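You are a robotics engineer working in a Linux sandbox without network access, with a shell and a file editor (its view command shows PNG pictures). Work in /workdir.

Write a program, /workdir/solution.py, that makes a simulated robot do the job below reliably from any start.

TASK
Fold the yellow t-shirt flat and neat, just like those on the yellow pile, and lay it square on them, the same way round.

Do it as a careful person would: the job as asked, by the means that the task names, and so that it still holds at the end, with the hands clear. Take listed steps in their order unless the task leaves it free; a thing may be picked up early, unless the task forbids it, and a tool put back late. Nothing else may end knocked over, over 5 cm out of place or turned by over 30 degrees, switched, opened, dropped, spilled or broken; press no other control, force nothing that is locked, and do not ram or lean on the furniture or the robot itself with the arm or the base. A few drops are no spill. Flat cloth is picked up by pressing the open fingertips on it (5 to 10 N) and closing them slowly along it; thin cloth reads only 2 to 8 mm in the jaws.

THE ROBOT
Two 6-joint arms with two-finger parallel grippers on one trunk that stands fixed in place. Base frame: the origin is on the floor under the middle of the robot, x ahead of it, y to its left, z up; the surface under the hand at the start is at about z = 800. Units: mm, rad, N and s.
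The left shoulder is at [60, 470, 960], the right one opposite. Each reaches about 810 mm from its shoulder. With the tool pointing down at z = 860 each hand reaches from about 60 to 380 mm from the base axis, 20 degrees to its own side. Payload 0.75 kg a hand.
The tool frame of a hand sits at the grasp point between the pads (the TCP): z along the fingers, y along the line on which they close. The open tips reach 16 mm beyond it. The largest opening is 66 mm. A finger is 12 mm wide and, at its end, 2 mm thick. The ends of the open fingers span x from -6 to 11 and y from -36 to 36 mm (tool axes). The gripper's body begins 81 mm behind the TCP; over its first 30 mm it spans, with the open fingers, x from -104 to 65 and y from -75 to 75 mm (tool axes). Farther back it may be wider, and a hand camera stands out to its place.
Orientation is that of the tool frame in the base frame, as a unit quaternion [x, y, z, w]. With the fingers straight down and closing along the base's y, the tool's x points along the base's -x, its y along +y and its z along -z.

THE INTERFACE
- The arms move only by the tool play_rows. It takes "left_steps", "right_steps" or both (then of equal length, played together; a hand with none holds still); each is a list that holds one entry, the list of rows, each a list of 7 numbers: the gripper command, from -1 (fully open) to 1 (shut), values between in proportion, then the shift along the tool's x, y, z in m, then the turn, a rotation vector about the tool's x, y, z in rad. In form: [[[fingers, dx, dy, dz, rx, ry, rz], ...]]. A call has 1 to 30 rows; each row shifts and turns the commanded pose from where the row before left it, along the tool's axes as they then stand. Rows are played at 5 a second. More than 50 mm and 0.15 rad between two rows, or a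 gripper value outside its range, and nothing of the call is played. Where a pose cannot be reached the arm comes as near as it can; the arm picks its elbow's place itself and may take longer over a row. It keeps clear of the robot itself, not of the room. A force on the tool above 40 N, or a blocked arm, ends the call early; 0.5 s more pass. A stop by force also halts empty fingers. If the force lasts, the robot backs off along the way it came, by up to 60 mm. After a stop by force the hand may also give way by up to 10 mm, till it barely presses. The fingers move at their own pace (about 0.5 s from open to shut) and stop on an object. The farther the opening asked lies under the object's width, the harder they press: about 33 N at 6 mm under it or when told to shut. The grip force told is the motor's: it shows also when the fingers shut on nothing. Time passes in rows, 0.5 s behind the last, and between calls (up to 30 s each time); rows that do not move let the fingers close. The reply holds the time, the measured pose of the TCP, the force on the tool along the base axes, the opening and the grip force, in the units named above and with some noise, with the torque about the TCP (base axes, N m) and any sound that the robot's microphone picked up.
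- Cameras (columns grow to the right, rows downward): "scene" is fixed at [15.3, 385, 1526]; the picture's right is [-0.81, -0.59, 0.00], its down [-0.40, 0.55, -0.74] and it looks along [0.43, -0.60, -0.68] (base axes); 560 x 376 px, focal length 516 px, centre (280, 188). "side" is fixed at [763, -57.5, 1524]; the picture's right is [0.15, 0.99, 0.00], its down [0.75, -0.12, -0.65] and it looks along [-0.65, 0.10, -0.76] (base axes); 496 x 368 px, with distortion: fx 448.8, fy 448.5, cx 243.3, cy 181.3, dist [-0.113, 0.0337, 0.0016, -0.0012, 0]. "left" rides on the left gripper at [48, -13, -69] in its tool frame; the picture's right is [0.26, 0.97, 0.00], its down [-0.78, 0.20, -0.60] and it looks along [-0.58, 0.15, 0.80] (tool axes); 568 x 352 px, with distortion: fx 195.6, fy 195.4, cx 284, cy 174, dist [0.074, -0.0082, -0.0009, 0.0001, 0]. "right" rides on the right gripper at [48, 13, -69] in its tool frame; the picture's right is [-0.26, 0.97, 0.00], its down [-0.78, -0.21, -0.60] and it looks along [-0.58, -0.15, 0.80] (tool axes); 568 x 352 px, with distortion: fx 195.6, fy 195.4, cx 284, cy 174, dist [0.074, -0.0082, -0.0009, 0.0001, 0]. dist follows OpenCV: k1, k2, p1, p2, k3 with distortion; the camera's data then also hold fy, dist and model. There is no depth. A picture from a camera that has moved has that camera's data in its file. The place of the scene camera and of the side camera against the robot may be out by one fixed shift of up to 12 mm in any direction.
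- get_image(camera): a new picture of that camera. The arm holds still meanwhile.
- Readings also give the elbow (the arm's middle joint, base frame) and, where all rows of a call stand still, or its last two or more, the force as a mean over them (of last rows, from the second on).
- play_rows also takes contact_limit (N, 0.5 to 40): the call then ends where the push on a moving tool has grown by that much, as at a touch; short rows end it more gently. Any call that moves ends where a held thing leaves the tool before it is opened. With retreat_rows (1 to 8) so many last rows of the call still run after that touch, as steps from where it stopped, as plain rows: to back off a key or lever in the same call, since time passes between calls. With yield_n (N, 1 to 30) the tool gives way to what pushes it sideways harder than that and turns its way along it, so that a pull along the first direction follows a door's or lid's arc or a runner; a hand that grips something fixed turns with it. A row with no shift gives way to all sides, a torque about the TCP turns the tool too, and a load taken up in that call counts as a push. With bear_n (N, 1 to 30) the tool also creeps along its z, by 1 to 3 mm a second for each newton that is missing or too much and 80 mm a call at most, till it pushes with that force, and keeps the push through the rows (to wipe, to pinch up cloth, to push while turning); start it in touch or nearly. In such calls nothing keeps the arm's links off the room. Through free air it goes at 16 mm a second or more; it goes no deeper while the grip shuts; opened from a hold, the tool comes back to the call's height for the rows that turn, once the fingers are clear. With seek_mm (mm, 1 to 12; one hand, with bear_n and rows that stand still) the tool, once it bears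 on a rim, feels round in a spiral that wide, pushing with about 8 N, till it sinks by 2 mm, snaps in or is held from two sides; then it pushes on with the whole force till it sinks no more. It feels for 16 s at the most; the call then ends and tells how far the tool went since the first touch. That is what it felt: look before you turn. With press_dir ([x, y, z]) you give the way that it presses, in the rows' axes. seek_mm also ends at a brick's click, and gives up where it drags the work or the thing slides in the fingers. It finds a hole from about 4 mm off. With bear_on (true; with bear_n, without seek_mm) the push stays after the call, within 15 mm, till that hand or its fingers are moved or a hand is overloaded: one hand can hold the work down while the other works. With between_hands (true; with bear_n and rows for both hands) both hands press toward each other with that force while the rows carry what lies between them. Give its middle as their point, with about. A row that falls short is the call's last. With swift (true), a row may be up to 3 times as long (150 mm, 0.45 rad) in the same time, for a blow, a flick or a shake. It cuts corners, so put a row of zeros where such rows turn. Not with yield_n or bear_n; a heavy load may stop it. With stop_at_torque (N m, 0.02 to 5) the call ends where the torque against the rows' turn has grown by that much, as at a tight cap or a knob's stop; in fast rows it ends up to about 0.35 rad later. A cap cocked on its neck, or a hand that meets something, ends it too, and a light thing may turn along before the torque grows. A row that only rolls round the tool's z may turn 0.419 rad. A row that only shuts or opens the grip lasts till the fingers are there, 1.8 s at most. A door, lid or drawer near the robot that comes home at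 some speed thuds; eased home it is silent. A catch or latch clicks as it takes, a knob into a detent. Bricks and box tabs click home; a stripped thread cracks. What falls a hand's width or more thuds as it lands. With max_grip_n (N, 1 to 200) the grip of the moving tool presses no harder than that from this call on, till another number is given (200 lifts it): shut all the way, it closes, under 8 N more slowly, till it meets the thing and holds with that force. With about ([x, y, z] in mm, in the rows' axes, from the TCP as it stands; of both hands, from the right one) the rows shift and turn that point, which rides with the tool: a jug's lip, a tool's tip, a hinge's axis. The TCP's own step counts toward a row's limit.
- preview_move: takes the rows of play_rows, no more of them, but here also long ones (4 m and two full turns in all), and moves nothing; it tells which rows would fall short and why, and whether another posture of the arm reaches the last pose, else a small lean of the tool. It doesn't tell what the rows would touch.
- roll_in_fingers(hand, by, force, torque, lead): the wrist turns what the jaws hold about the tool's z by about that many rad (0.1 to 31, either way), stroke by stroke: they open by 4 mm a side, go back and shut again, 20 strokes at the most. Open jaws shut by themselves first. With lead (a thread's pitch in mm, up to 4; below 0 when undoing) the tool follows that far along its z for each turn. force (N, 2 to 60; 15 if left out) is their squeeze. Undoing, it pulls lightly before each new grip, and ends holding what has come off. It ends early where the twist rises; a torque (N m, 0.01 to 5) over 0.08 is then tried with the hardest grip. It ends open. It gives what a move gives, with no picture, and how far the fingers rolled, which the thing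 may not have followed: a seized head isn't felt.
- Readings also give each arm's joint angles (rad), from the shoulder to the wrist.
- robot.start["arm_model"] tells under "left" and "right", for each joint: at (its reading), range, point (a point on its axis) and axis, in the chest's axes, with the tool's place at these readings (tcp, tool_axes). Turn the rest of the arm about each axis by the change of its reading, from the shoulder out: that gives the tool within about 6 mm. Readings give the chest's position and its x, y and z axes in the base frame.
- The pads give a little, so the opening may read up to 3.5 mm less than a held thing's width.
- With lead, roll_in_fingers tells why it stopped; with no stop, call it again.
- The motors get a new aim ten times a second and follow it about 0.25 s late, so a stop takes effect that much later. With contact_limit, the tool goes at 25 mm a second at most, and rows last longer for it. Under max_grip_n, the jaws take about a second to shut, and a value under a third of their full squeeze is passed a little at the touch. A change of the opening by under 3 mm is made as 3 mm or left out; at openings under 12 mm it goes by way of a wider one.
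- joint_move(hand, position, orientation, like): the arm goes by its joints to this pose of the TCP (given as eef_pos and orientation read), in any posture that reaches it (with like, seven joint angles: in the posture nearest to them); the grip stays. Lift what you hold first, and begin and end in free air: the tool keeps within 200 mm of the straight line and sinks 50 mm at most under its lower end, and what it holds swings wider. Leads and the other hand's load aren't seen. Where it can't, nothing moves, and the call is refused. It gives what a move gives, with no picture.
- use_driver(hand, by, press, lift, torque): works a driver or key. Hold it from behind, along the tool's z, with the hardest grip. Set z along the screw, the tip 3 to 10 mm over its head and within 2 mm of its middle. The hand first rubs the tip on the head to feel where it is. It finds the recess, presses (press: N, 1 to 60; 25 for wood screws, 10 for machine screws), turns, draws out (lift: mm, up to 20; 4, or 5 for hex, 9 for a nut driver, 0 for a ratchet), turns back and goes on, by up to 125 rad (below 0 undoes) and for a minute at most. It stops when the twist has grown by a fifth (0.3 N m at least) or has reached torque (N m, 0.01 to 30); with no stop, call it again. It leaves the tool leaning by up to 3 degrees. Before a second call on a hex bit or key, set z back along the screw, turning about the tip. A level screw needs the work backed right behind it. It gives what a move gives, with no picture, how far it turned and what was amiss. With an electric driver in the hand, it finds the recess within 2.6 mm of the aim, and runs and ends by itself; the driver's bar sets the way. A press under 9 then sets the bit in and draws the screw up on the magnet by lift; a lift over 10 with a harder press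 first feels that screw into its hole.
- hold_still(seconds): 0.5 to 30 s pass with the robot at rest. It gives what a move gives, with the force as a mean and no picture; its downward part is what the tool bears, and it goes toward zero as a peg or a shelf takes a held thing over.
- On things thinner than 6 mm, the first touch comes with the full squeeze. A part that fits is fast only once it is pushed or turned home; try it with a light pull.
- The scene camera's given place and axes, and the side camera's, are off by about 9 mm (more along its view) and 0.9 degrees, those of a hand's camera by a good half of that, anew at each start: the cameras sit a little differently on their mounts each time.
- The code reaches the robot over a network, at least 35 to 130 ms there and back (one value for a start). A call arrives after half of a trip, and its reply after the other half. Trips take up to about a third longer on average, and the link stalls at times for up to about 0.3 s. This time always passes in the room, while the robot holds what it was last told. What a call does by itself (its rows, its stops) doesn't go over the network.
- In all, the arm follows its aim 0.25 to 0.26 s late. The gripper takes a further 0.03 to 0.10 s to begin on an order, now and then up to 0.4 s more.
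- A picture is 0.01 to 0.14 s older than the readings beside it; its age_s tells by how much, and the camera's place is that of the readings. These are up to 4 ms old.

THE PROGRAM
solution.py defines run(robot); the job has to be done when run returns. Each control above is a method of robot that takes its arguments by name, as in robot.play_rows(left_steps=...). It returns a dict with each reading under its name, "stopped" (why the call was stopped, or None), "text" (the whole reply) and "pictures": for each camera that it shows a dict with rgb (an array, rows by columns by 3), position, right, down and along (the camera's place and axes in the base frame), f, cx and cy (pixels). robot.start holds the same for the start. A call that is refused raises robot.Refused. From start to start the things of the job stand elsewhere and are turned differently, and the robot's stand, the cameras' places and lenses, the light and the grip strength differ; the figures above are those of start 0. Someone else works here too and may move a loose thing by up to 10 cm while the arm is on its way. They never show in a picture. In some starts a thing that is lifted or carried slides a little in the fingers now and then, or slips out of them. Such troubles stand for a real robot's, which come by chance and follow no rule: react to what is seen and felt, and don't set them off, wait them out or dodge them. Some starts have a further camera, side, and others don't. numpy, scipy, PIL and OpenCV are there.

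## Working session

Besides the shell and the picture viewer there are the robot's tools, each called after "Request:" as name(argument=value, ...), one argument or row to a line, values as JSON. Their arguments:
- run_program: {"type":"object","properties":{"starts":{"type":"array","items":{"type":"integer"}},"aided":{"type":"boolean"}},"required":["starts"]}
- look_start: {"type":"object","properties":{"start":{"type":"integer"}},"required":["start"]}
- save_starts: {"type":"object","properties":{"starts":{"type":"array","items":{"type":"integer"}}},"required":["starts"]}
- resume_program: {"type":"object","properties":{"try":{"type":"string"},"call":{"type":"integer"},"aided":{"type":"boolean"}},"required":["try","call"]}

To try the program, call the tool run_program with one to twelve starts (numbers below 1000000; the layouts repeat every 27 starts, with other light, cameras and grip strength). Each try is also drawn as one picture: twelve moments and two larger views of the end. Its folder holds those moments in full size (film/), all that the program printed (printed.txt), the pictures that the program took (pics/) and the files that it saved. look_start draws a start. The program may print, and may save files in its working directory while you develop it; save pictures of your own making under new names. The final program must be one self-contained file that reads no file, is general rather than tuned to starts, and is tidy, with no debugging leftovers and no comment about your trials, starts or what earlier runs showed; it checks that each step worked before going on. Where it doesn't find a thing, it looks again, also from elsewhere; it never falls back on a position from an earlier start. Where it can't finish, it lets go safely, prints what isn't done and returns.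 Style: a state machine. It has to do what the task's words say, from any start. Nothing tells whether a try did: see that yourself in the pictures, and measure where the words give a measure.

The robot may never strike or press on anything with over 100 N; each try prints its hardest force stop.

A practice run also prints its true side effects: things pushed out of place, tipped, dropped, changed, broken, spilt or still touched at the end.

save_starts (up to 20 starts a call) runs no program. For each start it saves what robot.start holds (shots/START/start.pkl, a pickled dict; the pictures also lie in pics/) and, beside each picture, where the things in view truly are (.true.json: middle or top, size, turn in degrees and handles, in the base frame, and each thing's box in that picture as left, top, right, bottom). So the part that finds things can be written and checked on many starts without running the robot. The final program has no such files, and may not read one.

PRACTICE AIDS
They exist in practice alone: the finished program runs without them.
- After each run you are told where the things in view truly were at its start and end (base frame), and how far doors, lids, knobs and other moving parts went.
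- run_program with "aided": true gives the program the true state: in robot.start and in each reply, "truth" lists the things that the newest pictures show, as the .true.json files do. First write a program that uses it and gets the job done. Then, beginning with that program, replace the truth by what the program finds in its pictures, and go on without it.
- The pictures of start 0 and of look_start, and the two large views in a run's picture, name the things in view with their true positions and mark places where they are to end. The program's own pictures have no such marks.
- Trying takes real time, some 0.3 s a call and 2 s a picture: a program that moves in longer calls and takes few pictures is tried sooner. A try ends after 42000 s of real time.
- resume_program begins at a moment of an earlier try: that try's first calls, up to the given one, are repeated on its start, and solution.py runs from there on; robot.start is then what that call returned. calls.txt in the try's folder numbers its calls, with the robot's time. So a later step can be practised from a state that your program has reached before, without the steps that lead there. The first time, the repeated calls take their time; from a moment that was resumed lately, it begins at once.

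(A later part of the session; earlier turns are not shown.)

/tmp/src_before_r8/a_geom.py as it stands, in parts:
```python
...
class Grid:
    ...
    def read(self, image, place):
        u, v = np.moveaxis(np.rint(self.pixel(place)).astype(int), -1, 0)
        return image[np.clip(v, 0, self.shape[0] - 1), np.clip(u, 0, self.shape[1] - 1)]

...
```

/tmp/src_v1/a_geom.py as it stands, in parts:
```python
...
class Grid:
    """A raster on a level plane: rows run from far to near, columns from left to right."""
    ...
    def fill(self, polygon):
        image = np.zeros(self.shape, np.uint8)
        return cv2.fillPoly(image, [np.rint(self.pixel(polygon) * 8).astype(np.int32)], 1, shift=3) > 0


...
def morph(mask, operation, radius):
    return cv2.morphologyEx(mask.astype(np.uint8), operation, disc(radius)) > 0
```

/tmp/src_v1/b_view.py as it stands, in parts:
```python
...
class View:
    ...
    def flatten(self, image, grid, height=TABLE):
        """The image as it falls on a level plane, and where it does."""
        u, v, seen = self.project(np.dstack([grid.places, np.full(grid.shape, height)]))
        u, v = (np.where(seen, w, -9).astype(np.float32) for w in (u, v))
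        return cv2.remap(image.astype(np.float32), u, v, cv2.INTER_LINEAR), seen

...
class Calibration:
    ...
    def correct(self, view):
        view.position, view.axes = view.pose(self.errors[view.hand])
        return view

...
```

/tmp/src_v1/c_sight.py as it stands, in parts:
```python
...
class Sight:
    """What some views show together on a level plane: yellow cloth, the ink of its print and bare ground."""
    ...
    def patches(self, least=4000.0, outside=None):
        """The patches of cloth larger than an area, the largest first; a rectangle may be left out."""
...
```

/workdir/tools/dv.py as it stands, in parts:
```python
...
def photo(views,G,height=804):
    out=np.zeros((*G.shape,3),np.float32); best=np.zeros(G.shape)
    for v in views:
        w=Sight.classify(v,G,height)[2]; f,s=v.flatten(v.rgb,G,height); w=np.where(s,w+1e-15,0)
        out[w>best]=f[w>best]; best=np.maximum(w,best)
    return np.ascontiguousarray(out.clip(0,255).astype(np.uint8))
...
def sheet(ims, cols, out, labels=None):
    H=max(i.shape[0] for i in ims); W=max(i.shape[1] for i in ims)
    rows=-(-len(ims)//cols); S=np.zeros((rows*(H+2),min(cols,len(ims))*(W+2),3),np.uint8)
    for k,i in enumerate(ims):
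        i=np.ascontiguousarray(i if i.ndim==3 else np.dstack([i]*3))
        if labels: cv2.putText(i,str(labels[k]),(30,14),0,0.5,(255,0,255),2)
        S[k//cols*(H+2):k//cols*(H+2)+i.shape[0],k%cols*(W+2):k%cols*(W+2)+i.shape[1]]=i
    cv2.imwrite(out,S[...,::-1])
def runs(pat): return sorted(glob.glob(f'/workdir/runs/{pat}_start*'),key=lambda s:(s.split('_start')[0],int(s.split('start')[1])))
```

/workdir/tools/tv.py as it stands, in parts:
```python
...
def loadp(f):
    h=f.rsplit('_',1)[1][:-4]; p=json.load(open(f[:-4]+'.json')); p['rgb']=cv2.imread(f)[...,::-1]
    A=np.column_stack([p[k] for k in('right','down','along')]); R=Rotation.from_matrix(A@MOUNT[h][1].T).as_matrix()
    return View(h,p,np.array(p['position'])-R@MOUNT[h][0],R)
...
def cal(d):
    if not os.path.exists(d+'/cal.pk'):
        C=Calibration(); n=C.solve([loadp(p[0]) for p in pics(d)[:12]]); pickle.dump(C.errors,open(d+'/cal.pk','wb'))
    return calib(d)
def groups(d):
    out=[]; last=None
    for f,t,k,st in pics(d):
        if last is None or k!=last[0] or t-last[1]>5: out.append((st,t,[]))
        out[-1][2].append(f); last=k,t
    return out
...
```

Request:
run_program(
  starts=[407,410,413,416,417,419,422,425,429,430],
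  aided=false,
)

```text
start 407: the program ran to its end; ended at 292 s after 174 calls; force stops 0; side effects: none; picture: runs/041_start407/film.png
truly, at the start (base frame, mm): yellow t-shirt middle [487.0, -161.0, 832.0], its own corners (two of the hem, then the upper outer ends) [[478.0, -101.0, 801.0], [514.0, -160.0, 801.0], [456.0, -263.0, 804.0], [446.0, -181.0, 801.0]], the middle of its top edge [452.0, -169.0, 859.0], 18% lying open
truly, at the end (base frame, mm): yellow t-shirt middle [498.0, -570.0, 864.0], its own corners (two of the hem, then the upper outer ends) [[584.0, -510.0, 861.0], [634.0, -562.0, 862.0], [524.0, -534.0, 865.0], [492.0, -598.0, 858.0]], the middle of its top edge [597.0, -546.0, 868.0], 28% lying open; unstapled canvas middle [420.0, 500.0, 810.0], turned 90.0 degrees; folded yellow t-shirt middle [514.0, -564.0, 840.0], turned -73.0 degrees; folded yellow t-shirt middle [516.0, -566.0, 819.0], turned -76.0 degrees; shirt board middle [515.0, -571.0, 804.0], turned -75.0 degrees; staple gun lever middle [625.0, 527.0, 937.0], turned to -0.0 degrees (shut 0.0, open 22.0)
truly, parts that move: staple gun lever turns from 0 (shut) to 22 (open) degrees: -0 at the start, -0 to -0 on the way, -0 at the end; hair dryer switch turns from -12 (shut) to 12 (open) degrees: -12 at the start, -12 to -12 on the way, -12 at the end; sharpener button slides from 0 (shut) to 4 (open) mm: -0 at the start, -0 to -0 on the way, -0 at the end; shavings tray slides from 0 (shut) to 55 (open) mm: 0 at the start, 0 to 0 on the way, 0 at the end
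0 s: calibrate
14 s: pick_up
36 s: trail
40 s: take_tail
52 s: spread
63 s: assess
65 s: cross
72 s: spread
84 s: assess
89 s: lay_flat
106 s: assess
109 s: lay_flat
128 s: assess
133 s: fold_near
146 s: check_strip
151 s: fold_half
167 s: check_pack
171 s: fetch_pile
206 s: stack
   the left hand holds only the upper layers
214 s: recover
222 s: check_pack
226 s: fetch_pile
239 s: stack
268 s: inspect
   the shirt reaches 12 mm over the edges of the pile
277 s: put_back
292 s: report
The shirt lies folded on the pile.

start 410: the program ran to its end; ended at 239 s after 139 calls; force stops 0; side effects: none; picture: runs/041_start410/film.png
truly, at the start (base frame, mm): yellow t-shirt middle [454.0, -85.0, 832.0], its own corners (two of the hem, then the upper outer ends) [[442.0, -25.0, 801.0], [481.0, -82.0, 801.0], [429.0, -188.0, 804.0], [414.0, -107.0, 801.0]], the middle of its top edge [419.0, -94.0, 859.0], 18% lying open; unstapled canvas middle [420.0, 500.0, 810.0], turned 90.0 degrees; folded yellow t-shirt middle [527.0, -561.0, 840.0], turned -79.0 degrees
truly, at the end (base frame, mm): yellow t-shirt middle [502.0, -568.0, 865.0], its own corners (two of the hem, then the upper outer ends) [[573.0, -469.0, 871.0], [626.0, -542.0, 864.0], [529.0, -528.0, 864.0], [507.0, -598.0, 866.0]], the middle of its top edge [605.0, -537.0, 859.0], 29% lying open; folded yellow t-shirt middle [515.0, -556.0, 840.0], turned -67.0 degrees; folded yellow t-shirt middle [517.0, -561.0, 819.0], turned -70.0 degrees; shirt board middle [516.0, -563.0, 804.0], turned -69.0 degrees
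truly, parts that move: staple gun lever turns from 0 (shut) to 22 (open) degrees: -0 at the start, -0 to -0 on the way, -0 at the end; hair dryer switch turns from -12 (shut) to 12 (open) degrees: -12 at the start, -12 to -12 on the way, -12 at the end; shavings tray slides from 0 (shut) to 55 (open) mm: 0 at the start, 0 to 0 on the way, 0 at the end; sharpener button slides from 0 (shut) to 4 (open) mm: -0 at the start, -0 to -0 on the way, -0 at the end; paint mixer switch turns from -12 (shut) to 12 (open) degrees: -12 at the start, -12 to -12 on the way, -12 at the end
0 s: calibrate
14 s: pick_up
34 s: trail
37 s: take_tail
48 s: spread
61 s: assess
63 s: lay_flat
82 s: assess
84 s: lay_flat
103 s: assess
108 s: fold_near
121 s: check_strip
126 s: fold_half
146 s: check_pack
151 s: fetch_pile
186 s: stack
214 s: inspect
   the shirt reaches 19 mm over the edges of the pile
224 s: put_back
239 s: report
The shirt lies folded on the pile.

start 413: the program ran to its end; ended at 398 s after 225 calls; force stops 0; side effects: none; picture: runs/041_start413/film.png
truly, at the start (base frame, mm): yellow t-shirt middle [458.0, -162.0, 832.0], its own corners (two of the hem, then the upper outer ends) [[445.0, -102.0, 801.0], [485.0, -159.0, 801.0], [433.0, -265.0, 804.0], [418.0, -184.0, 801.0]], the middle of its top edge [423.0, -172.0, 859.0], 18% lying open
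truly, at the end (base frame, mm): yellow t-shirt middle [506.0, -567.0, 865.0], its own corners (two of the hem, then the upper outer ends) [[605.0, -510.0, 864.0], [640.0, -599.0, 859.0], [540.0, -529.0, 865.0], [494.0, -595.0, 857.0]], the middle of its top edge [613.0, -566.0, 859.0], 27% lying open; unstapled canvas middle [420.0, 500.0, 810.0], turned 90.0 degrees; folded yellow t-shirt middle [521.0, -560.0, 840.0], turned -90.0 degrees; folded yellow t-shirt middle [519.0, -569.0, 819.0], turned -93.0 degrees; shirt board middle [520.0, -566.0, 804.0], turned -91.0 degrees
truly, parts that move: staple gun lever turns from 0 (shut) to 22 (open) degrees: -0 at the start, -0 to -0 on the way, -0 at the end; hair dryer switch turns from -12 (shut) to 12 (open) degrees: -12 at the start, -12 to -12 on the way, -12 at the end; shavings tray slides from 0 (shut) to 55 (open) mm: 0 at the start, 0 to 0 on the way, 0 at the end; sharpener button slides from 0 (shut) to 4 (open) mm: -0 at the start, -0 to -0 on the way, -0 at the end
0 s: calibrate
14 s: pick_up
34 s: trail
37 s: take_tail
49 s: spread
59 s: assess
61 s: lay_flat
   the right hand holds no cloth
77 s: recover
81 s: trail
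83 s: take_tail
95 s: spread
106 s: assess
110 s: pick_up
118 s: trail
123 s: take_tail
135 s: spread
147 s: assess
149 s: lay_flat
168 s: assess
171 s: lay_flat
189 s: assess
194 s: lay_flat
212 s: assess
217 s: lay_flat
234 s: assess
236 s: lay_flat
255 s: assess
260 s: fold_near
272 s: check_strip
277 s: fold_half
294 s: check_pack
299 s: fetch_pile
334 s: stack
363 s: inspect
   the shirt reaches 10 mm over the edges of the pile
372 s: put_back
398 s: report
The shirt lies folded on the pile.

start 416: the program ran to its end; ended at 244 s after 146 calls; force stops 0; side effects: none; picture: runs/041_start416/film.png
truly, at the start (base frame, mm): yellow t-shirt middle [498.0, -142.0, 832.0], its own corners (two of the hem, then the upper outer ends) [[456.0, -98.0, 801.0], [519.0, -126.0, 801.0], [532.0, -244.0, 804.0], [476.0, -182.0, 801.0]], the middle of its top edge [474.0, -169.0, 859.0], 18% lying open
truly, at the end (base frame, mm): yellow t-shirt middle [474.0, -612.0, 863.0], its own corners (two of the hem, then the upper outer ends) [[589.0, -577.0, 860.0], [598.0, -645.0, 858.0], [506.0, -580.0, 866.0], [468.0, -624.0, 855.0]], the middle of its top edge [582.0, -638.0, 859.0], 29% lying open; unstapled canvas middle [420.0, 450.0, 810.0], turned 90.0 degrees; folded yellow t-shirt middle [484.0, -614.0, 840.0], turned -94.0 degrees; folded yellow t-shirt middle [481.0, -626.0, 819.0], turned -97.0 degrees; shirt board middle [482.0, -621.0, 804.0], turned -96.0 degrees
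truly, parts that move: staple gun lever turns from 0 (shut) to 22 (open) degrees: -0 at the start, -0 to -0 on the way, -0 at the end; hair dryer switch turns from -12 (shut) to 12 (open) degrees: -12 at the start, -12 to -12 on the way, -12 at the end; shavings tray slides from 0 (shut) to 55 (open) mm: 0 at the start, 0 to 0 on the way, 0 at the end
0 s: calibrate
13 s: pick_up
32 s: trail
36 s: take_tail
47 s: spread
59 s: assess
63 s: lay_flat
81 s: assess
86 s: lay_flat
103 s: assess
108 s: fold_near
120 s: check_strip
125 s: fold_half
141 s: check_pack
145 s: fetch_pile
182 s: stack
209 s: inspect
   the shirt reaches 9 mm over the edges of the pile
218 s: put_back
244 s: report
The shirt lies folded on the pile.

start 417: the program ran to its end; ended at 289 s after 172 calls; force stops 0; side effects: none; picture: runs/041_start417/film.png
truly, at the start (base frame, mm): yellow t-shirt middle [510.0, -56.0, 832.0], its own corners (two of the hem, then the upper outer ends) [[483.0, -2.0, 801.0], [535.0, -47.0, 801.0], [512.0, -163.0, 804.0], [478.0, -88.0, 801.0]], the middle of its top edge [479.0, -75.0, 859.0], 18% lying open
truly, at the end (base frame, mm): yellow t-shirt middle [458.0, -486.0, 864.0], its own corners (two of the hem, then the upper outer ends) [[557.0, -397.0, 862.0], [586.0, -508.0, 856.0], [488.0, -445.0, 869.0], [472.0, -523.0, 862.0]], the middle of its top edge [572.0, -485.0, 861.0], 28% lying open; folded yellow t-shirt middle [478.0, -480.0, 840.0], turned -79.0 degrees; folded yellow t-shirt middle [481.0, -482.0, 819.0], turned -81.0 degrees; unstapled canvas middle [470.0, 600.0, 810.0], turned 90.0 degrees; shirt board middle [478.0, -487.0, 804.0], turned -80.0 degrees; staple gun lever middle [675.0, 628.0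, 937.0], turned to -0.0 degrees (shut 0.0, open 22.0)
truly, parts that move: staple gun lever turns from 0 (shut) to 22 (open) degrees: -0 at the start, -0 to -0 on the way, -0 at the end; hair dryer switch turns from -12 (shut) to 12 (open) degrees: -12 at the start, -12 to -12 on the way, -12 at the end; shavings tray slides from 0 (shut) to 55 (open) mm: 0 at the start, 0 to 0 on the way, 0 at the end; sharpener button slides from 0 (shut) to 4 (open) mm: -0 at the start, -0 to -0 on the way, -0 at the end
0 s: calibrate
14 s: pick_up
37 s: trail
40 s: take_tail
52 s: spread
63 s: assess
66 s: lay_flat
85 s: assess
90 s: lay_flat
108 s: assess
113 s: fold_near
126 s: check_strip
131 s: fold_half
147 s: check_pack
152 s: fetch_pile
187 s: stack
   the right hand holds only the upper layers
203 s: recover
211 s: check_pack
215 s: fetch_pile
228 s: stack
256 s: inspect
   the shirt reaches 19 mm over the edges of the pile
265 s: put_back
288 s: report
The shirt lies folded on the pile.

start 419: the program ran to its end; ended at 257 s after 158 calls; force stops 0; side effects: none; picture: runs/041_start419/film.png
truly, at the start (base frame, mm): yellow t-shirt middle [519.0, -148.0, 832.0], its own corners (two of the hem, then the upper outer ends) [[493.0, -93.0, 801.0], [545.0, -139.0, 801.0], [520.0, -255.0, 804.0], [486.0, -180.0, 801.0]], the middle of its top edge [488.0, -166.0, 859.0], 18% lying open; unstapled canvas middle [420.0, 500.0, 810.0], turned 90.0 degrees
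truly, at the end (base frame, mm): yellow t-shirt middle [476.0, -557.0, 863.0], its own corners (two of the hem, then the upper outer ends) [[559.0, -489.0, 861.0], [605.0, -569.0, 865.0], [512.0, -519.0, 868.0], [469.0, -580.0, 861.0]], the middle of its top edge [585.0, -548.0, 856.0], 29% lying open; unstapled canvas middle [420.0, 500.0, 810.0], turned 90.0 degrees; folded yellow t-shirt middle [485.0, -556.0, 840.0], turned -77.0 degrees; folded yellow t-shirt middle [488.0, -558.0, 819.0], turned -79.0 degrees; shirt board middle [486.0, -563.0, 804.0], turned -78.0 degrees; staple gun lever middle [625.0, 527.0, 937.0], turned to -0.0 degrees (shut 0.0, open 22.0)
truly, parts that move: staple gun lever turns from 0 (shut) to 22 (open) degrees: -0 at the start, -0 to -0 on the way, -0 at the end; hair dryer switch turns from -12 (shut) to 12 (open) degrees: -12 at the start, -12 to -12 on the way, -12 at the end; sharpener button slides from 0 (shut) to 4 (open) mm: -0 at the start, -0 to -0 on the way, -0 at the end; shavings tray slides from 0 (shut) to 55 (open) mm: 0 at the start, 0 to 0 on the way, 0 at the end
0 s: calibrate
13 s: pick_up
35 s: trail
38 s: take_tail
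49 s: spread
59 s: assess
61 s: lay_flat
79 s: assess
82 s: lay_flat
100 s: assess
105 s: fold_near
116 s: check_strip
121 s: fold_half
137 s: check_pack
141 s: fetch_pile
176 s: stack
   the left hand holds only the upper layers
183 s: recover
191 s: check_pack
195 s: fetch_pile
206 s: stack
233 s: inspect
   the shirt reaches 21 mm over the edges of the pile
242 s: put_back
257 s: report
The shirt lies folded on the pile.

start 422: the program ran to its end; ended at 247 s after 142 calls; force stops 0; side effects: none; picture: runs/041_start422/film.png
truly, at the start (base frame, mm): yellow t-shirt middle [467.0, -202.0, 832.0], its own corners (two of the hem, then the upper outer ends) [[459.0, -141.0, 801.0], [494.0, -201.0, 801.0], [435.0, -304.0, 804.0], [426.0, -221.0, 801.0]], the middle of its top edge [432.0, -209.0, 859.0], 18% lying open
truly, at the end (base frame, mm): yellow t-shirt middle [471.0, -602.0, 863.0], its own corners (two of the hem, then the upper outer ends) [[573.0, -543.0, 859.0], [606.0, -622.0, 860.0], [498.0, -566.0, 863.0], [453.0, -637.0, 858.0]], the middle of its top edge [575.0, -594.0, 862.0], 29% lying open; unstapled canvas middle [420.0, 450.0, 810.0], turned 90.0 degrees; folded yellow t-shirt middle [478.0, -600.0, 840.0], turned -83.0 degrees; folded yellow t-shirt middle [480.0, -603.0, 819.0], turned -85.0 degrees; shirt board middle [478.0, -606.0, 804.0], turned -84.0 degrees
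truly, parts that move: staple gun lever turns from 0 (shut) to 22 (open) degrees: -0 at the start, -0 to -0 on the way, -0 at the end; hair dryer switch turns from -12 (shut) to 12 (open) degrees: -12 at the start, -12 to -12 on the way, -12 at the end; sharpener button slides from 0 (shut) to 4 (open) mm: -0 at the start, -0 to -0 on the way, -0 at the end; shavings tray slides from 0 (shut) to 55 (open) mm: 0 at the start, 0 to 0 on the way, 0 at the end
0 s: calibrate
14 s: pick_up
37 s: trail
40 s: take_tail
52 s: spread
61 s: assess
63 s: cross
70 s: spread
82 s: assess
84 s: lay_flat
103 s: assess
106 s: lay_flat
125 s: assess
130 s: fold_near
143 s: check_strip
148 s: fold_half
164 s: check_pack
169 s: fetch_pile
194 s: stack
222 s: inspect
   the shirt reaches 15 mm over the edges of the pile
231 s: put_back
247 s: report
The shirt lies folded on the pile.

start 425: the program ran to its end; ended at 258 s after 156 calls; force stops 0; side effects: none; picture: runs/041_start425/film.png
truly, at the start (base frame, mm): yellow t-shirt middle [449.0, -95.0, 832.0], its own corners (two of the hem, then the upper outer ends) [[454.0, -34.0, 801.0], [475.0, -100.0, 801.0], [395.0, -187.0, 804.0], [404.0, -105.0, 801.0]], the middle of its top edge [413.0, -94.0, 859.0], 18% lying open
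truly, at the end (base frame, mm): yellow t-shirt middle [477.0, -509.0, 863.0], its own corners (two of the hem, then the upper outer ends) [[570.0, -424.0, 862.0], [605.0, -522.0, 862.0], [501.0, -471.0, 865.0], [464.0, -543.0, 859.0]], the middle of its top edge [589.0, -505.0, 857.0], 28% lying open; folded yellow t-shirt middle [479.0, -511.0, 840.0], turned -76.0 degrees; unstapled canvas middle [420.0, 550.0, 810.0], turned 90.0 degrees; folded yellow t-shirt middle [482.0, -512.0, 819.0], turned -79.0 degrees; shirt board middle [480.0, -517.0, 804.0], turned -78.0 degrees; staple gun lever middle [625.0, 577.0, 937.0], turned to -0.0 degrees (shut 0.0, open 22.0)
truly, parts that move: staple gun lever turns from 0 (shut) to 22 (open) degrees: -0 at the start, -0 to -0 on the way, -0 at the end; hair dryer switch turns from -12 (shut) to 12 (open) degrees: -12 at the start, -12 to -12 on the way, -12 at the end; sharpener button slides from 0 (shut) to 4 (open) mm: -0 at the start, -0 to -0 on the way, -0 at the end; shavings tray slides from 0 (shut) to 55 (open) mm: 0 at the start, 0 to 0 on the way, 0 at the end
0 s: calibrate
13 s: pick_up
35 s: trail
39 s: take_tail
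50 s: spread
   the left hand holds no cloth
58 s: recover
60 s: trail
62 s: take_tail
74 s: spread
86 s: assess
91 s: lay_flat
108 s: assess
113 s: lay_flat
131 s: assess
136 s: fold_near
149 s: check_strip
153 s: fold_half
169 s: check_pack
174 s: fetch_pile
207 s: stack
235 s: inspect
   the shirt reaches 18 mm over the edges of the pile
244 s: put_back
258 s: report
The shirt lies folded on the pile.

start 429: the program ran to its end; ended at 258 s after 150 calls; force stops 0; side effects: none; picture: runs/041_start429/film.png
truly, at the start (base frame, mm): yellow t-shirt middle [481.0, -131.0, 832.0], its own corners (two of the hem, then the upper outer ends) [[462.0, -73.0, 801.0], [507.0, -126.0, 801.0], [467.0, -237.0, 804.0], [444.0, -158.0, 801.0]], the middle of its top edge [447.0, -145.0, 859.0], 18% lying open
truly, at the end (base frame, mm): yellow t-shirt middle [495.0, -590.0, 863.0], its own corners (two of the hem, then the upper outer ends) [[584.0, -512.0, 866.0], [629.0, -587.0, 863.0], [516.0, -541.0, 862.0], [492.0, -620.0, 859.0]], the middle of its top edge [600.0, -563.0, 862.0], 28% lying open; unstapled canvas middle [420.0, 500.0, 810.0], turned 90.0 degrees; folded yellow t-shirt middle [503.0, -582.0, 840.0], turned -74.0 degrees; folded yellow t-shirt middle [506.0, -584.0, 819.0], turned -76.0 degrees; shirt board middle [504.0, -589.0, 804.0], turned -75.0 degrees; staple gun lever middle [625.0, 528.0, 937.0], turned to -0.0 degrees (shut 0.0, open 22.0)
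truly, parts that move: staple gun lever turns from 0 (shut) to 22 (open) degrees: -0 at the start, -0 to -0 on the way, -0 at the end; hair dryer switch turns from -12 (shut) to 12 (open) degrees: -12 at the start, -12 to -12 on the way, -12 at the end; sharpener button slides from 0 (shut) to 4 (open) mm: -0 at the start, -0 to -0 on the way, -0 at the end; shavings tray slides from 0 (shut) to 55 (open) mm: 0 at the start, 0 to 0 on the way, 0 at the end
0 s: calibrate
14 s: pick_up
34 s: trail
37 s: take_tail
49 s: spread
60 s: assess
62 s: cross
69 s: spread
82 s: assess
86 s: lay_flat
104 s: assess
107 s: lay_flat
125 s: assess
130 s: fold_near
143 s: check_strip
148 s: fold_half
164 s: check_pack
169 s: fetch_pile
205 s: stack
232 s: inspect
   the shirt reaches 10 mm over the edges of the pile
242 s: put_back
257 s: report
The shirt lies folded on the pile.

start 430: the program ran to its end; ended at 257 s after 150 calls; force stops 0; side effects: none; picture: runs/041_start430/film.png
truly, at the start (base frame, mm): yellow t-shirt middle [472.0, -148.0, 832.0], its own corners (two of the hem, then the upper outer ends) [[441.0, -95.0, 801.0], [496.0, -136.0, 801.0], [482.0, -254.0, 804.0], [442.0, -182.0, 801.0]], the middle of its top edge [442.0, -168.0, 859.0], 18% lying open
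truly, at the end (base frame, mm): yellow t-shirt middle [494.0, -575.0, 862.0], its own corners (two of the hem, then the upper outer ends) [[607.0, -496.0, 864.0], [625.0, -581.0, 868.0], [531.0, -525.0, 860.0], [486.0, -621.0, 861.0]], the middle of its top edge [599.0, -564.0, 856.0], 29% lying open; unstapled canvas middle [420.0, 500.0, 810.0], turned 90.0 degrees; folded yellow t-shirt middle [503.0, -570.0, 840.0], turned -82.0 degrees; folded yellow t-shirt middle [505.0, -573.0, 819.0], turned -85.0 degrees; shirt board middle [503.0, -576.0, 804.0], turned -84.0 degrees
truly, parts that move: staple gun lever turns from 0 (shut) to 22 (open) degrees: -0 at the start, -0 to -0 on the way, -0 at the end; hair dryer switch turns from -12 (shut) to 12 (open) degrees: -12 at the start, -12 to -12 on the way, -12 at the end; shavings tray slides from 0 (shut) to 55 (open) mm: 0 at the start, 0 to 0 on the way, 0 at the end; sharpener button slides from 0 (shut) to 4 (open) mm: -0 at the start, -0 to -0 on the way, -0 at the end
0 s: calibrate
13 s: pick_up
35 s: trail
38 s: take_tail
50 s: spread
59 s: assess
61 s: cross
67 s: spread
78 s: assess
80 s: lay_flat
98 s: assess
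101 s: lay_flat
119 s: assess
124 s: fold_near
136 s: check_strip
141 s: fold_half
156 s: check_pack
160 s: fetch_pile
196 s: stack
224 s: inspect
   the shirt reaches 12 mm over the edges of the pile
233 s: put_back
257 s: report
The shirt lies folded on the pile.
```

```bash
cd /workdir; export OMP_NUM_THREADS=1; time python3 tools/tv.py 041 all fz
```

```text
407 pile [ 396.6 -180.1] 7 234 213 | stack beyond a 244x215 pile: far/near/left/right [1. 7. 7. 1.]
410 pile [ 399. -186.] 0 230 208 | stack beyond a 244x215 pile: far/near/left/right [-9.  7. 18. 10.]
413 pile [ 412. -184.] 0 232 204 | stack beyond a 244x215 pile: far/near/left/right [ 0. -2.  4.  4.]
416 pile [ 401.5 -195.9] -2 231 212 | stack beyond a 244x215 pile: far/near/left/right [-1. -1.  8.  4.]
417 pile [ 403.3 -197.5] 3 231 209 | stack beyond a 244x215 pile: far/near/left/right [-12.   9.   7.  14.]
419 pile [ 387.7 -188.8] 4 235 211 | stack beyond a 244x215 pile: far/near/left/right [-2.  0. 20.  8.]
422 pile [ 399.6 -176.3] 3 233 211 | stack beyond a 244x215 pile: far/near/left/right [ 6. -4. 11.  2.]
425 pile [ 399.5 -186.3] 6 230 208 | stack beyond a 244x215 pile: far/near/left/right [ 2. -8. 14.  2.]
429 pile [ 390.8 -176.3] 3 231 211 | stack beyond a 244x215 pile: far/near/left/right [3. 3. 3. 4.]
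430 pile [ 401. -189.] 0 234 210 | stack beyond a 244x215 pile: far/near/left/right [5. 3. 8. 2.]
real	0m48.515s
user	0m45.903s
sys	0m2.288s
```

View /workdir/view/a.png

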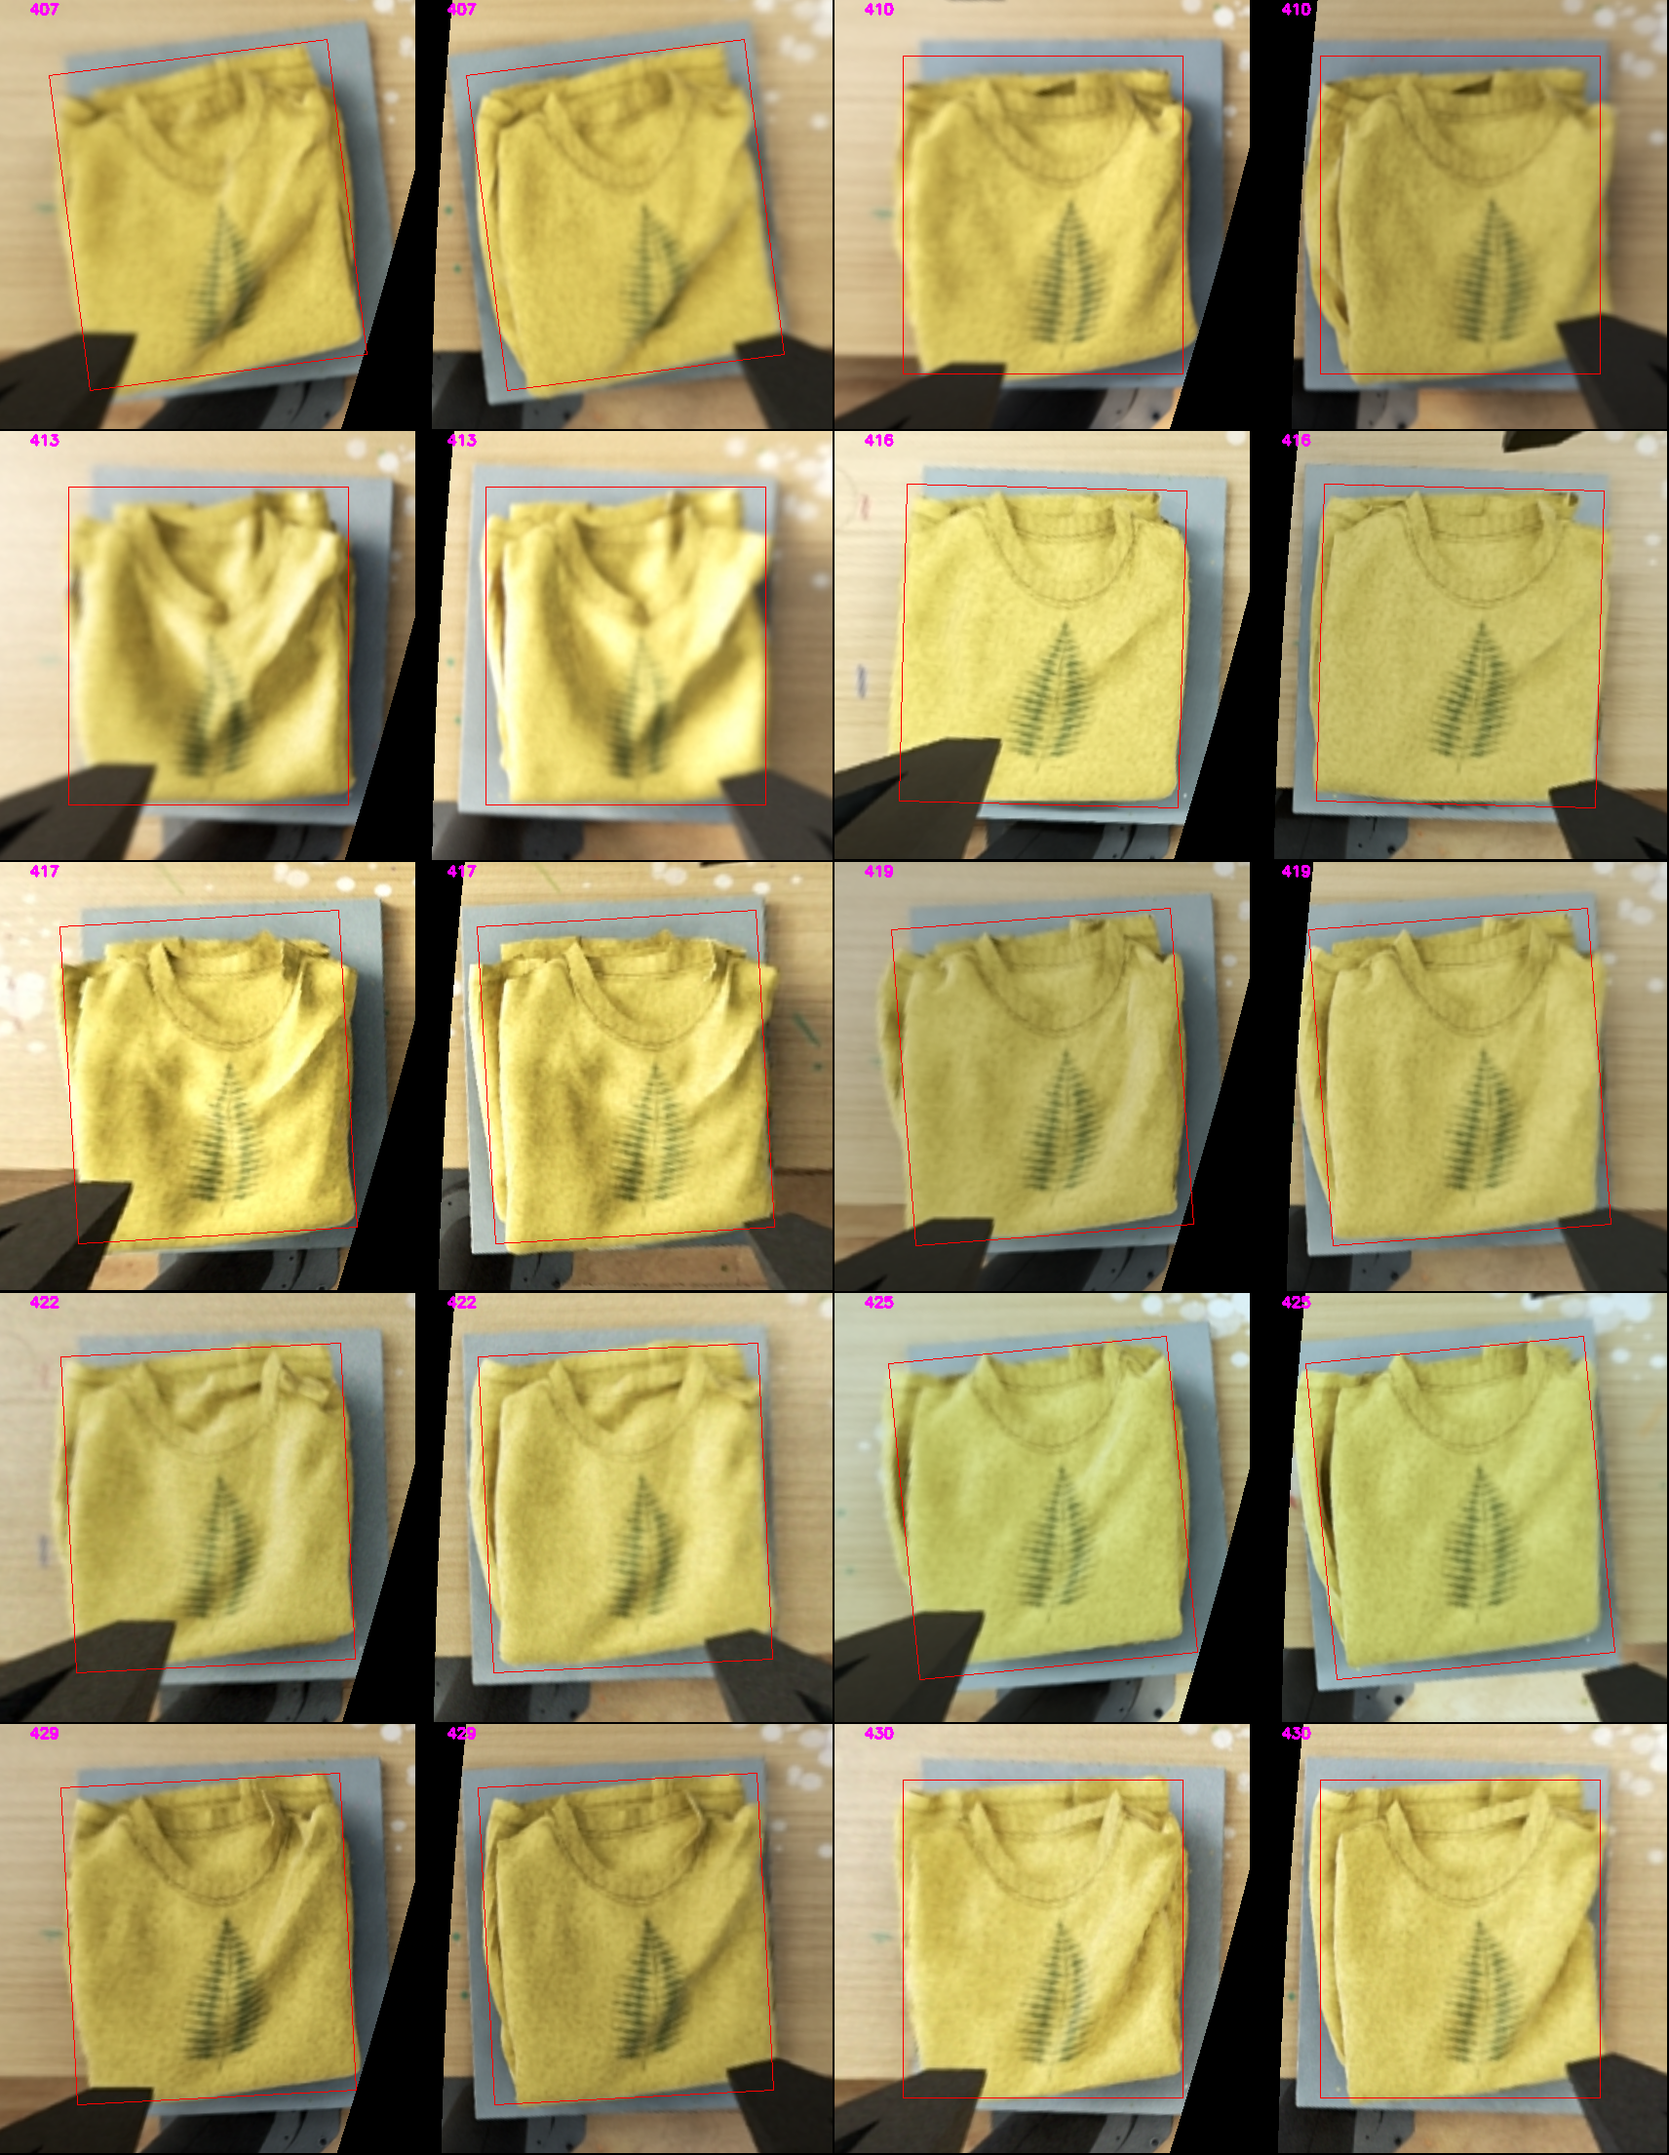

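View /workdir/runs/041_start413/film.png

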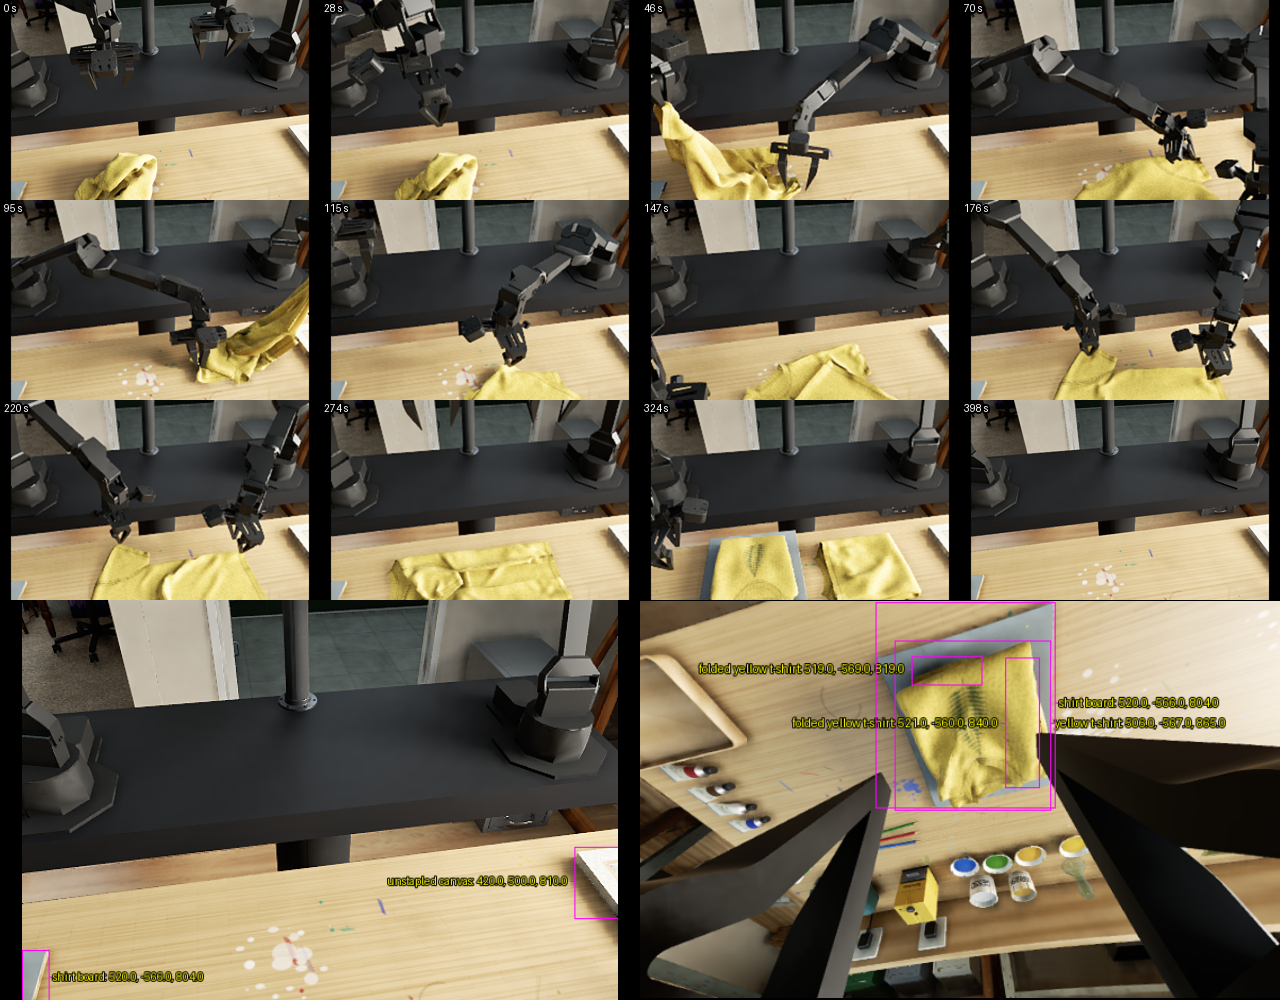

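```bash
cd /workdir; ls runs/041_start413/film; python3 -c "
from PIL import Image
import glob
for f in sorted(glob.glob('runs/041_start413/film/*'))[-4:]: print(f,Image.open(f).size)"
```

```text
00_0s.png
01_28s.png
02_46s.png
03_70s.png
04_95s.png
05_115s.png
06_147s.png
07_176s.png
08_220s.png
09_274s.png
10_324s.png
11_398s.png
runs/041_start413/film/08_220s.png (640, 400)
runs/041_start413/film/09_274s.png (640, 400)
runs/041_start413/film/10_324s.png (640, 400)
runs/041_start413/film/11_398s.png (640, 400)
```

```bash
cd /workdir; export OMP_NUM_THREADS=1; cat > tools/hm.py <<'EOF'
"""hm.py RUN starts: height map of the final stack by plane sweep"""
_a=__import__('sys').argv; __name__='m'
exec(open('/workdir/tools/tv.py').read())
ims=[];lab=[]
for d in runs(_a[1]):
    name=d.split('start')[1]
    if _a[2]!='all' and name not in _a[2].split(','): continue
    C=cal(d); Gs=groups(d); I=[i for i,g in enumerate(Gs) if g[0]=='inspect']
    if not I: continue
    V=[C.correct(loadp(f)) for f in Gs[I[-1]][2][-3:]]; G0=Grid(130,850,-520,130,2.)
    st=Sight(V,G0,860).patches()[0]; c=st.centre; G=Grid(c[0]-140,c[0]+140,c[1]-130,c[1]+130,1.0)
    zs=np.arange(846,905,1.5); S=[]
    T=[]
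    for v in V:
        g=np.log(v.rgb[...,:2].sum(-1)+10); T.append(np.dstack([cv2.GaussianBlur(g,(0,0),0.8)-cv2.GaussianBlur(g,(0,0),4),cv2.erode(v.rgb.max(-1),np.ones((13,13)))]))
    B=lambda a:cv2.GaussianBlur(a,(0,0),8)
    for z in zs:
        F=[v.flatten(t,G,z) for v,t in zip(V,T)]; F=[(np.tanh(f[...,0]/.03),(s&(f[...,1]>45)).astype(np.float32)) for f,s in F]; s=0; w=0
        for a,b in((0,1),(0,2),(1,2)):
            m=F[a][1]*F[b][1]; s=s+B(m)*B(F[a][0]*F[b][0]*m)/np.sqrt(B(F[a][0]**2*m)*B(F[b][0]**2*m)+1e-6); w=w+B(m)
        S.append(s/(w+.05))
    S=np.array(S); H=zs[S.argmax(0)]; M=morph(G.fill(st.outline),cv2.MORPH_ERODE,14)&(S.max(0)>0.35)
    print(name,'top z 5/50/95/99 %',np.percentile(H[M],(5,50,95,99)).round(),'covered',round(M.sum()/G.fill(st.outline).sum(),2))
    im=cv2.applyColorMap(np.clip((H-850)*255/50,0,255).astype(np.uint8),cv2.COLORMAP_JET)[...,::-1].copy(); im[~M]=60
    ims+=[photo(V[:1],G,868),im]; lab+=[name,'']
sheet(ims,6,'/workdir/view/a.png',lab)
EOF
python3 tools/hm.py 041 all
```

```text
407 top z 5/50/95/99 % [864. 878. 892. 896.] covered 0.77
410 top z 5/50/95/99 % [862. 878. 891. 896.] covered 0.76
413 top z 5/50/95/99 % [861. 873. 888. 891.] covered 0.74
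416 top z 5/50/95/99 % [860. 872. 882. 886.] covered 0.72
417 top z 5/50/95/99 % [866. 874. 884. 885.] covered 0.76
419 top z 5/50/95/99 % [864. 872. 884. 885.] covered 0.77
422 top z 5/50/95/99 % [861. 873. 884. 885.] covered 0.75
425 top z 5/50/95/99 % [862. 873. 882. 885.] covered 0.74
429 top z 5/50/95/99 % [860. 876. 888. 890.] covered 0.77
430 top z 5/50/95/99 % [862. 874. 884. 885.] covered 0.75
```

View /workdir/view/a.png

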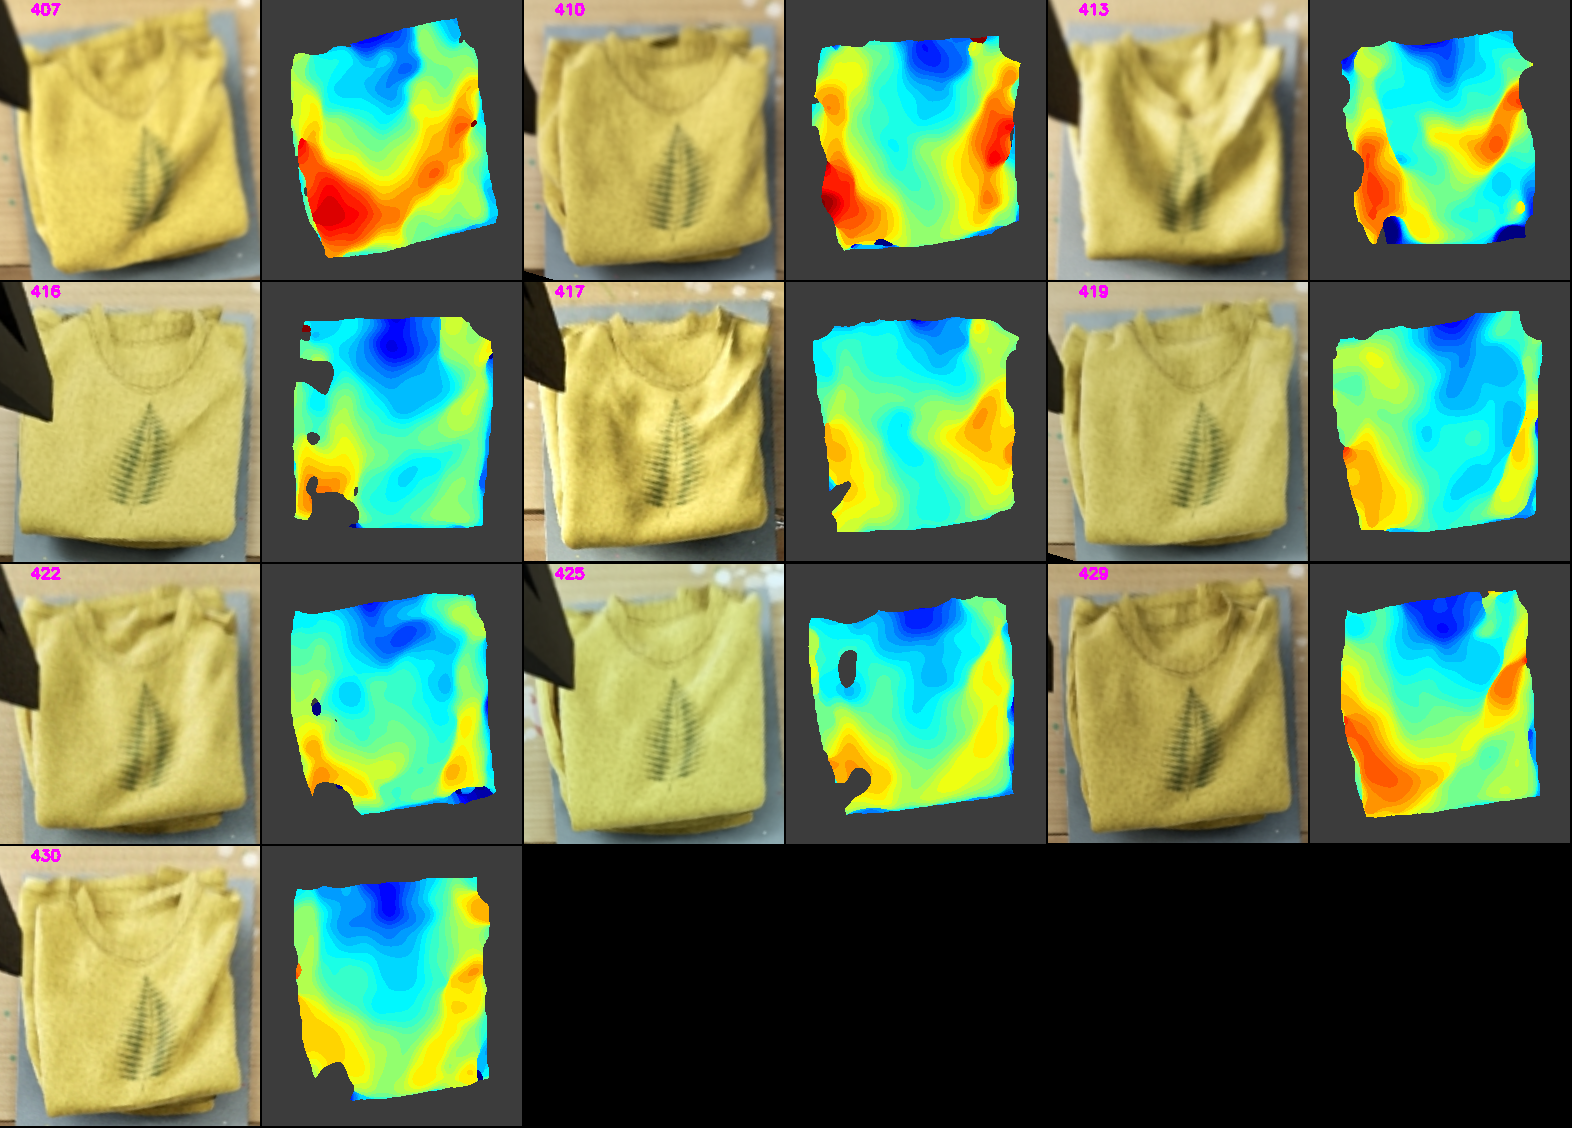

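```bash
cd /workdir; export OMP_NUM_THREADS=1; python3 tools/tv.py 041 all check_pack 1.0 "(270,620,-60,290)"; grep -h -A3 '== put_back' runs/040_start2*/log.txt | grep 'truth \[' | cut -c1-200
```

```text
   truth [[485, -114, 881], [486, -213, 870], [396, -165, 861], [372, -224, 859]] neck [472.0, -214.0, 873.0] top 890.0 corners [[269, -99, 852], [277, -302, 861], [499, -288, 857], [490, -98, 863]]
   board truth [391.0, -204.0, 804.0] 0.0 top [392.0, -197.0, 840.0] -89.0 seen (array([ 396. , -199.3]), 0)
   truth [[494, -103, 864], [511, -219, 865], [416, -138, 865], [404, -223, 866]] neck [493.0, -201.0, 856.0] top 898.0 corners [[285, -94, 854], [305, -297, 864], [513, -282, 865], [499, -76, 853]]
   board truth [401.0, -195.0, 804.0] 1.0 top [402.0, -188.0, 840.0] -88.0 seen (array([ 410. , -193.2]), 2)
   truth [[505, -104, 867], [517, -210, 862], [434, -134, 860], [385, -198, 856]] neck [505.0, -184.0, 856.0] top 896.0 corners [[287, -65, 859], [298, -274, 858], [517, -271, 863], [516, -67, 857]]
   board truth [409.0, -175.0, 804.0] -1.0 top [410.0, -168.0, 840.0] -89.0 seen (array([ 410. , -180.3]), -2)
   truth [[520, -110, 864], [544, -219, 860], [428, -131, 862], [388, -208, 865]] neck [502.0, -188.0, 856.0] top 892.0 corners [[287, -85, 863], [330, -293, 854], [541, -269, 857], [526, -63, 844]]
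   board truth [412.0, -188.0, 804.0] 1.0 top [413.0, -182.0, 840.0] -88.0 seen (array([ 410. , -188.2]), 2)
   truth [[516, -99, 858], [503, -218, 887], [414, -136, 864], [385, -194, 856]] neck [491.0, -186.0, 867.0] top 893.0 corners [[291, -71, 855], [314, -281, 863], [544, -248, 861], [499, -73, 852]]
   board truth [415.0, -179.0, 804.0] 2.0 top [415.0, -172.0, 840.0] -87.0 seen (array([ 412. , -177.8]), 2)
   truth [[483, -122, 870], [515, -220, 862], [407, -154, 870], [363, -215, 855]] neck [486.0, -185.0, 862.0] top 894.0 corners [[258, -104, 880], [287, -305, 857], [519, -265, 862], [484, -79, 858]]
   board truth [385.0, -193.0, 804.0] 6.0 top [385.0, -186.0, 840.0] -83.0 seen (array([ 394., -194.]), 6)
   truth [[493, -135, 869], [500, -224, 865], [414, -153, 862], [365, -216, 866]] neck [485.0, -197.0, 856.0] top 892.0 corners [[263, -93, 856], [278, -285, 858], [500, -283, 852], [488, -77, 861]]
   board truth [392.0, -190.0, 804.0] -2.0 top [394.0, -183.0, 840.0] -91.0 seen (array([ 394. , -189.2]), -2)
   truth [[502, -104, 862], [519, -187, 861], [443, -135, 860], [379, -206, 861]] neck [498.0, -173.0, 857.0] top 887.0 corners [[280, -74, 864], [312, -280, 860], [521, -261, 857], [514, -63, 844]]
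   board truth [404.0, -182.0, 804.0] 3.0 top [405.0, -175.0, 840.0] -86.0 seen (array([ 404. , -184.6]), 2)
```

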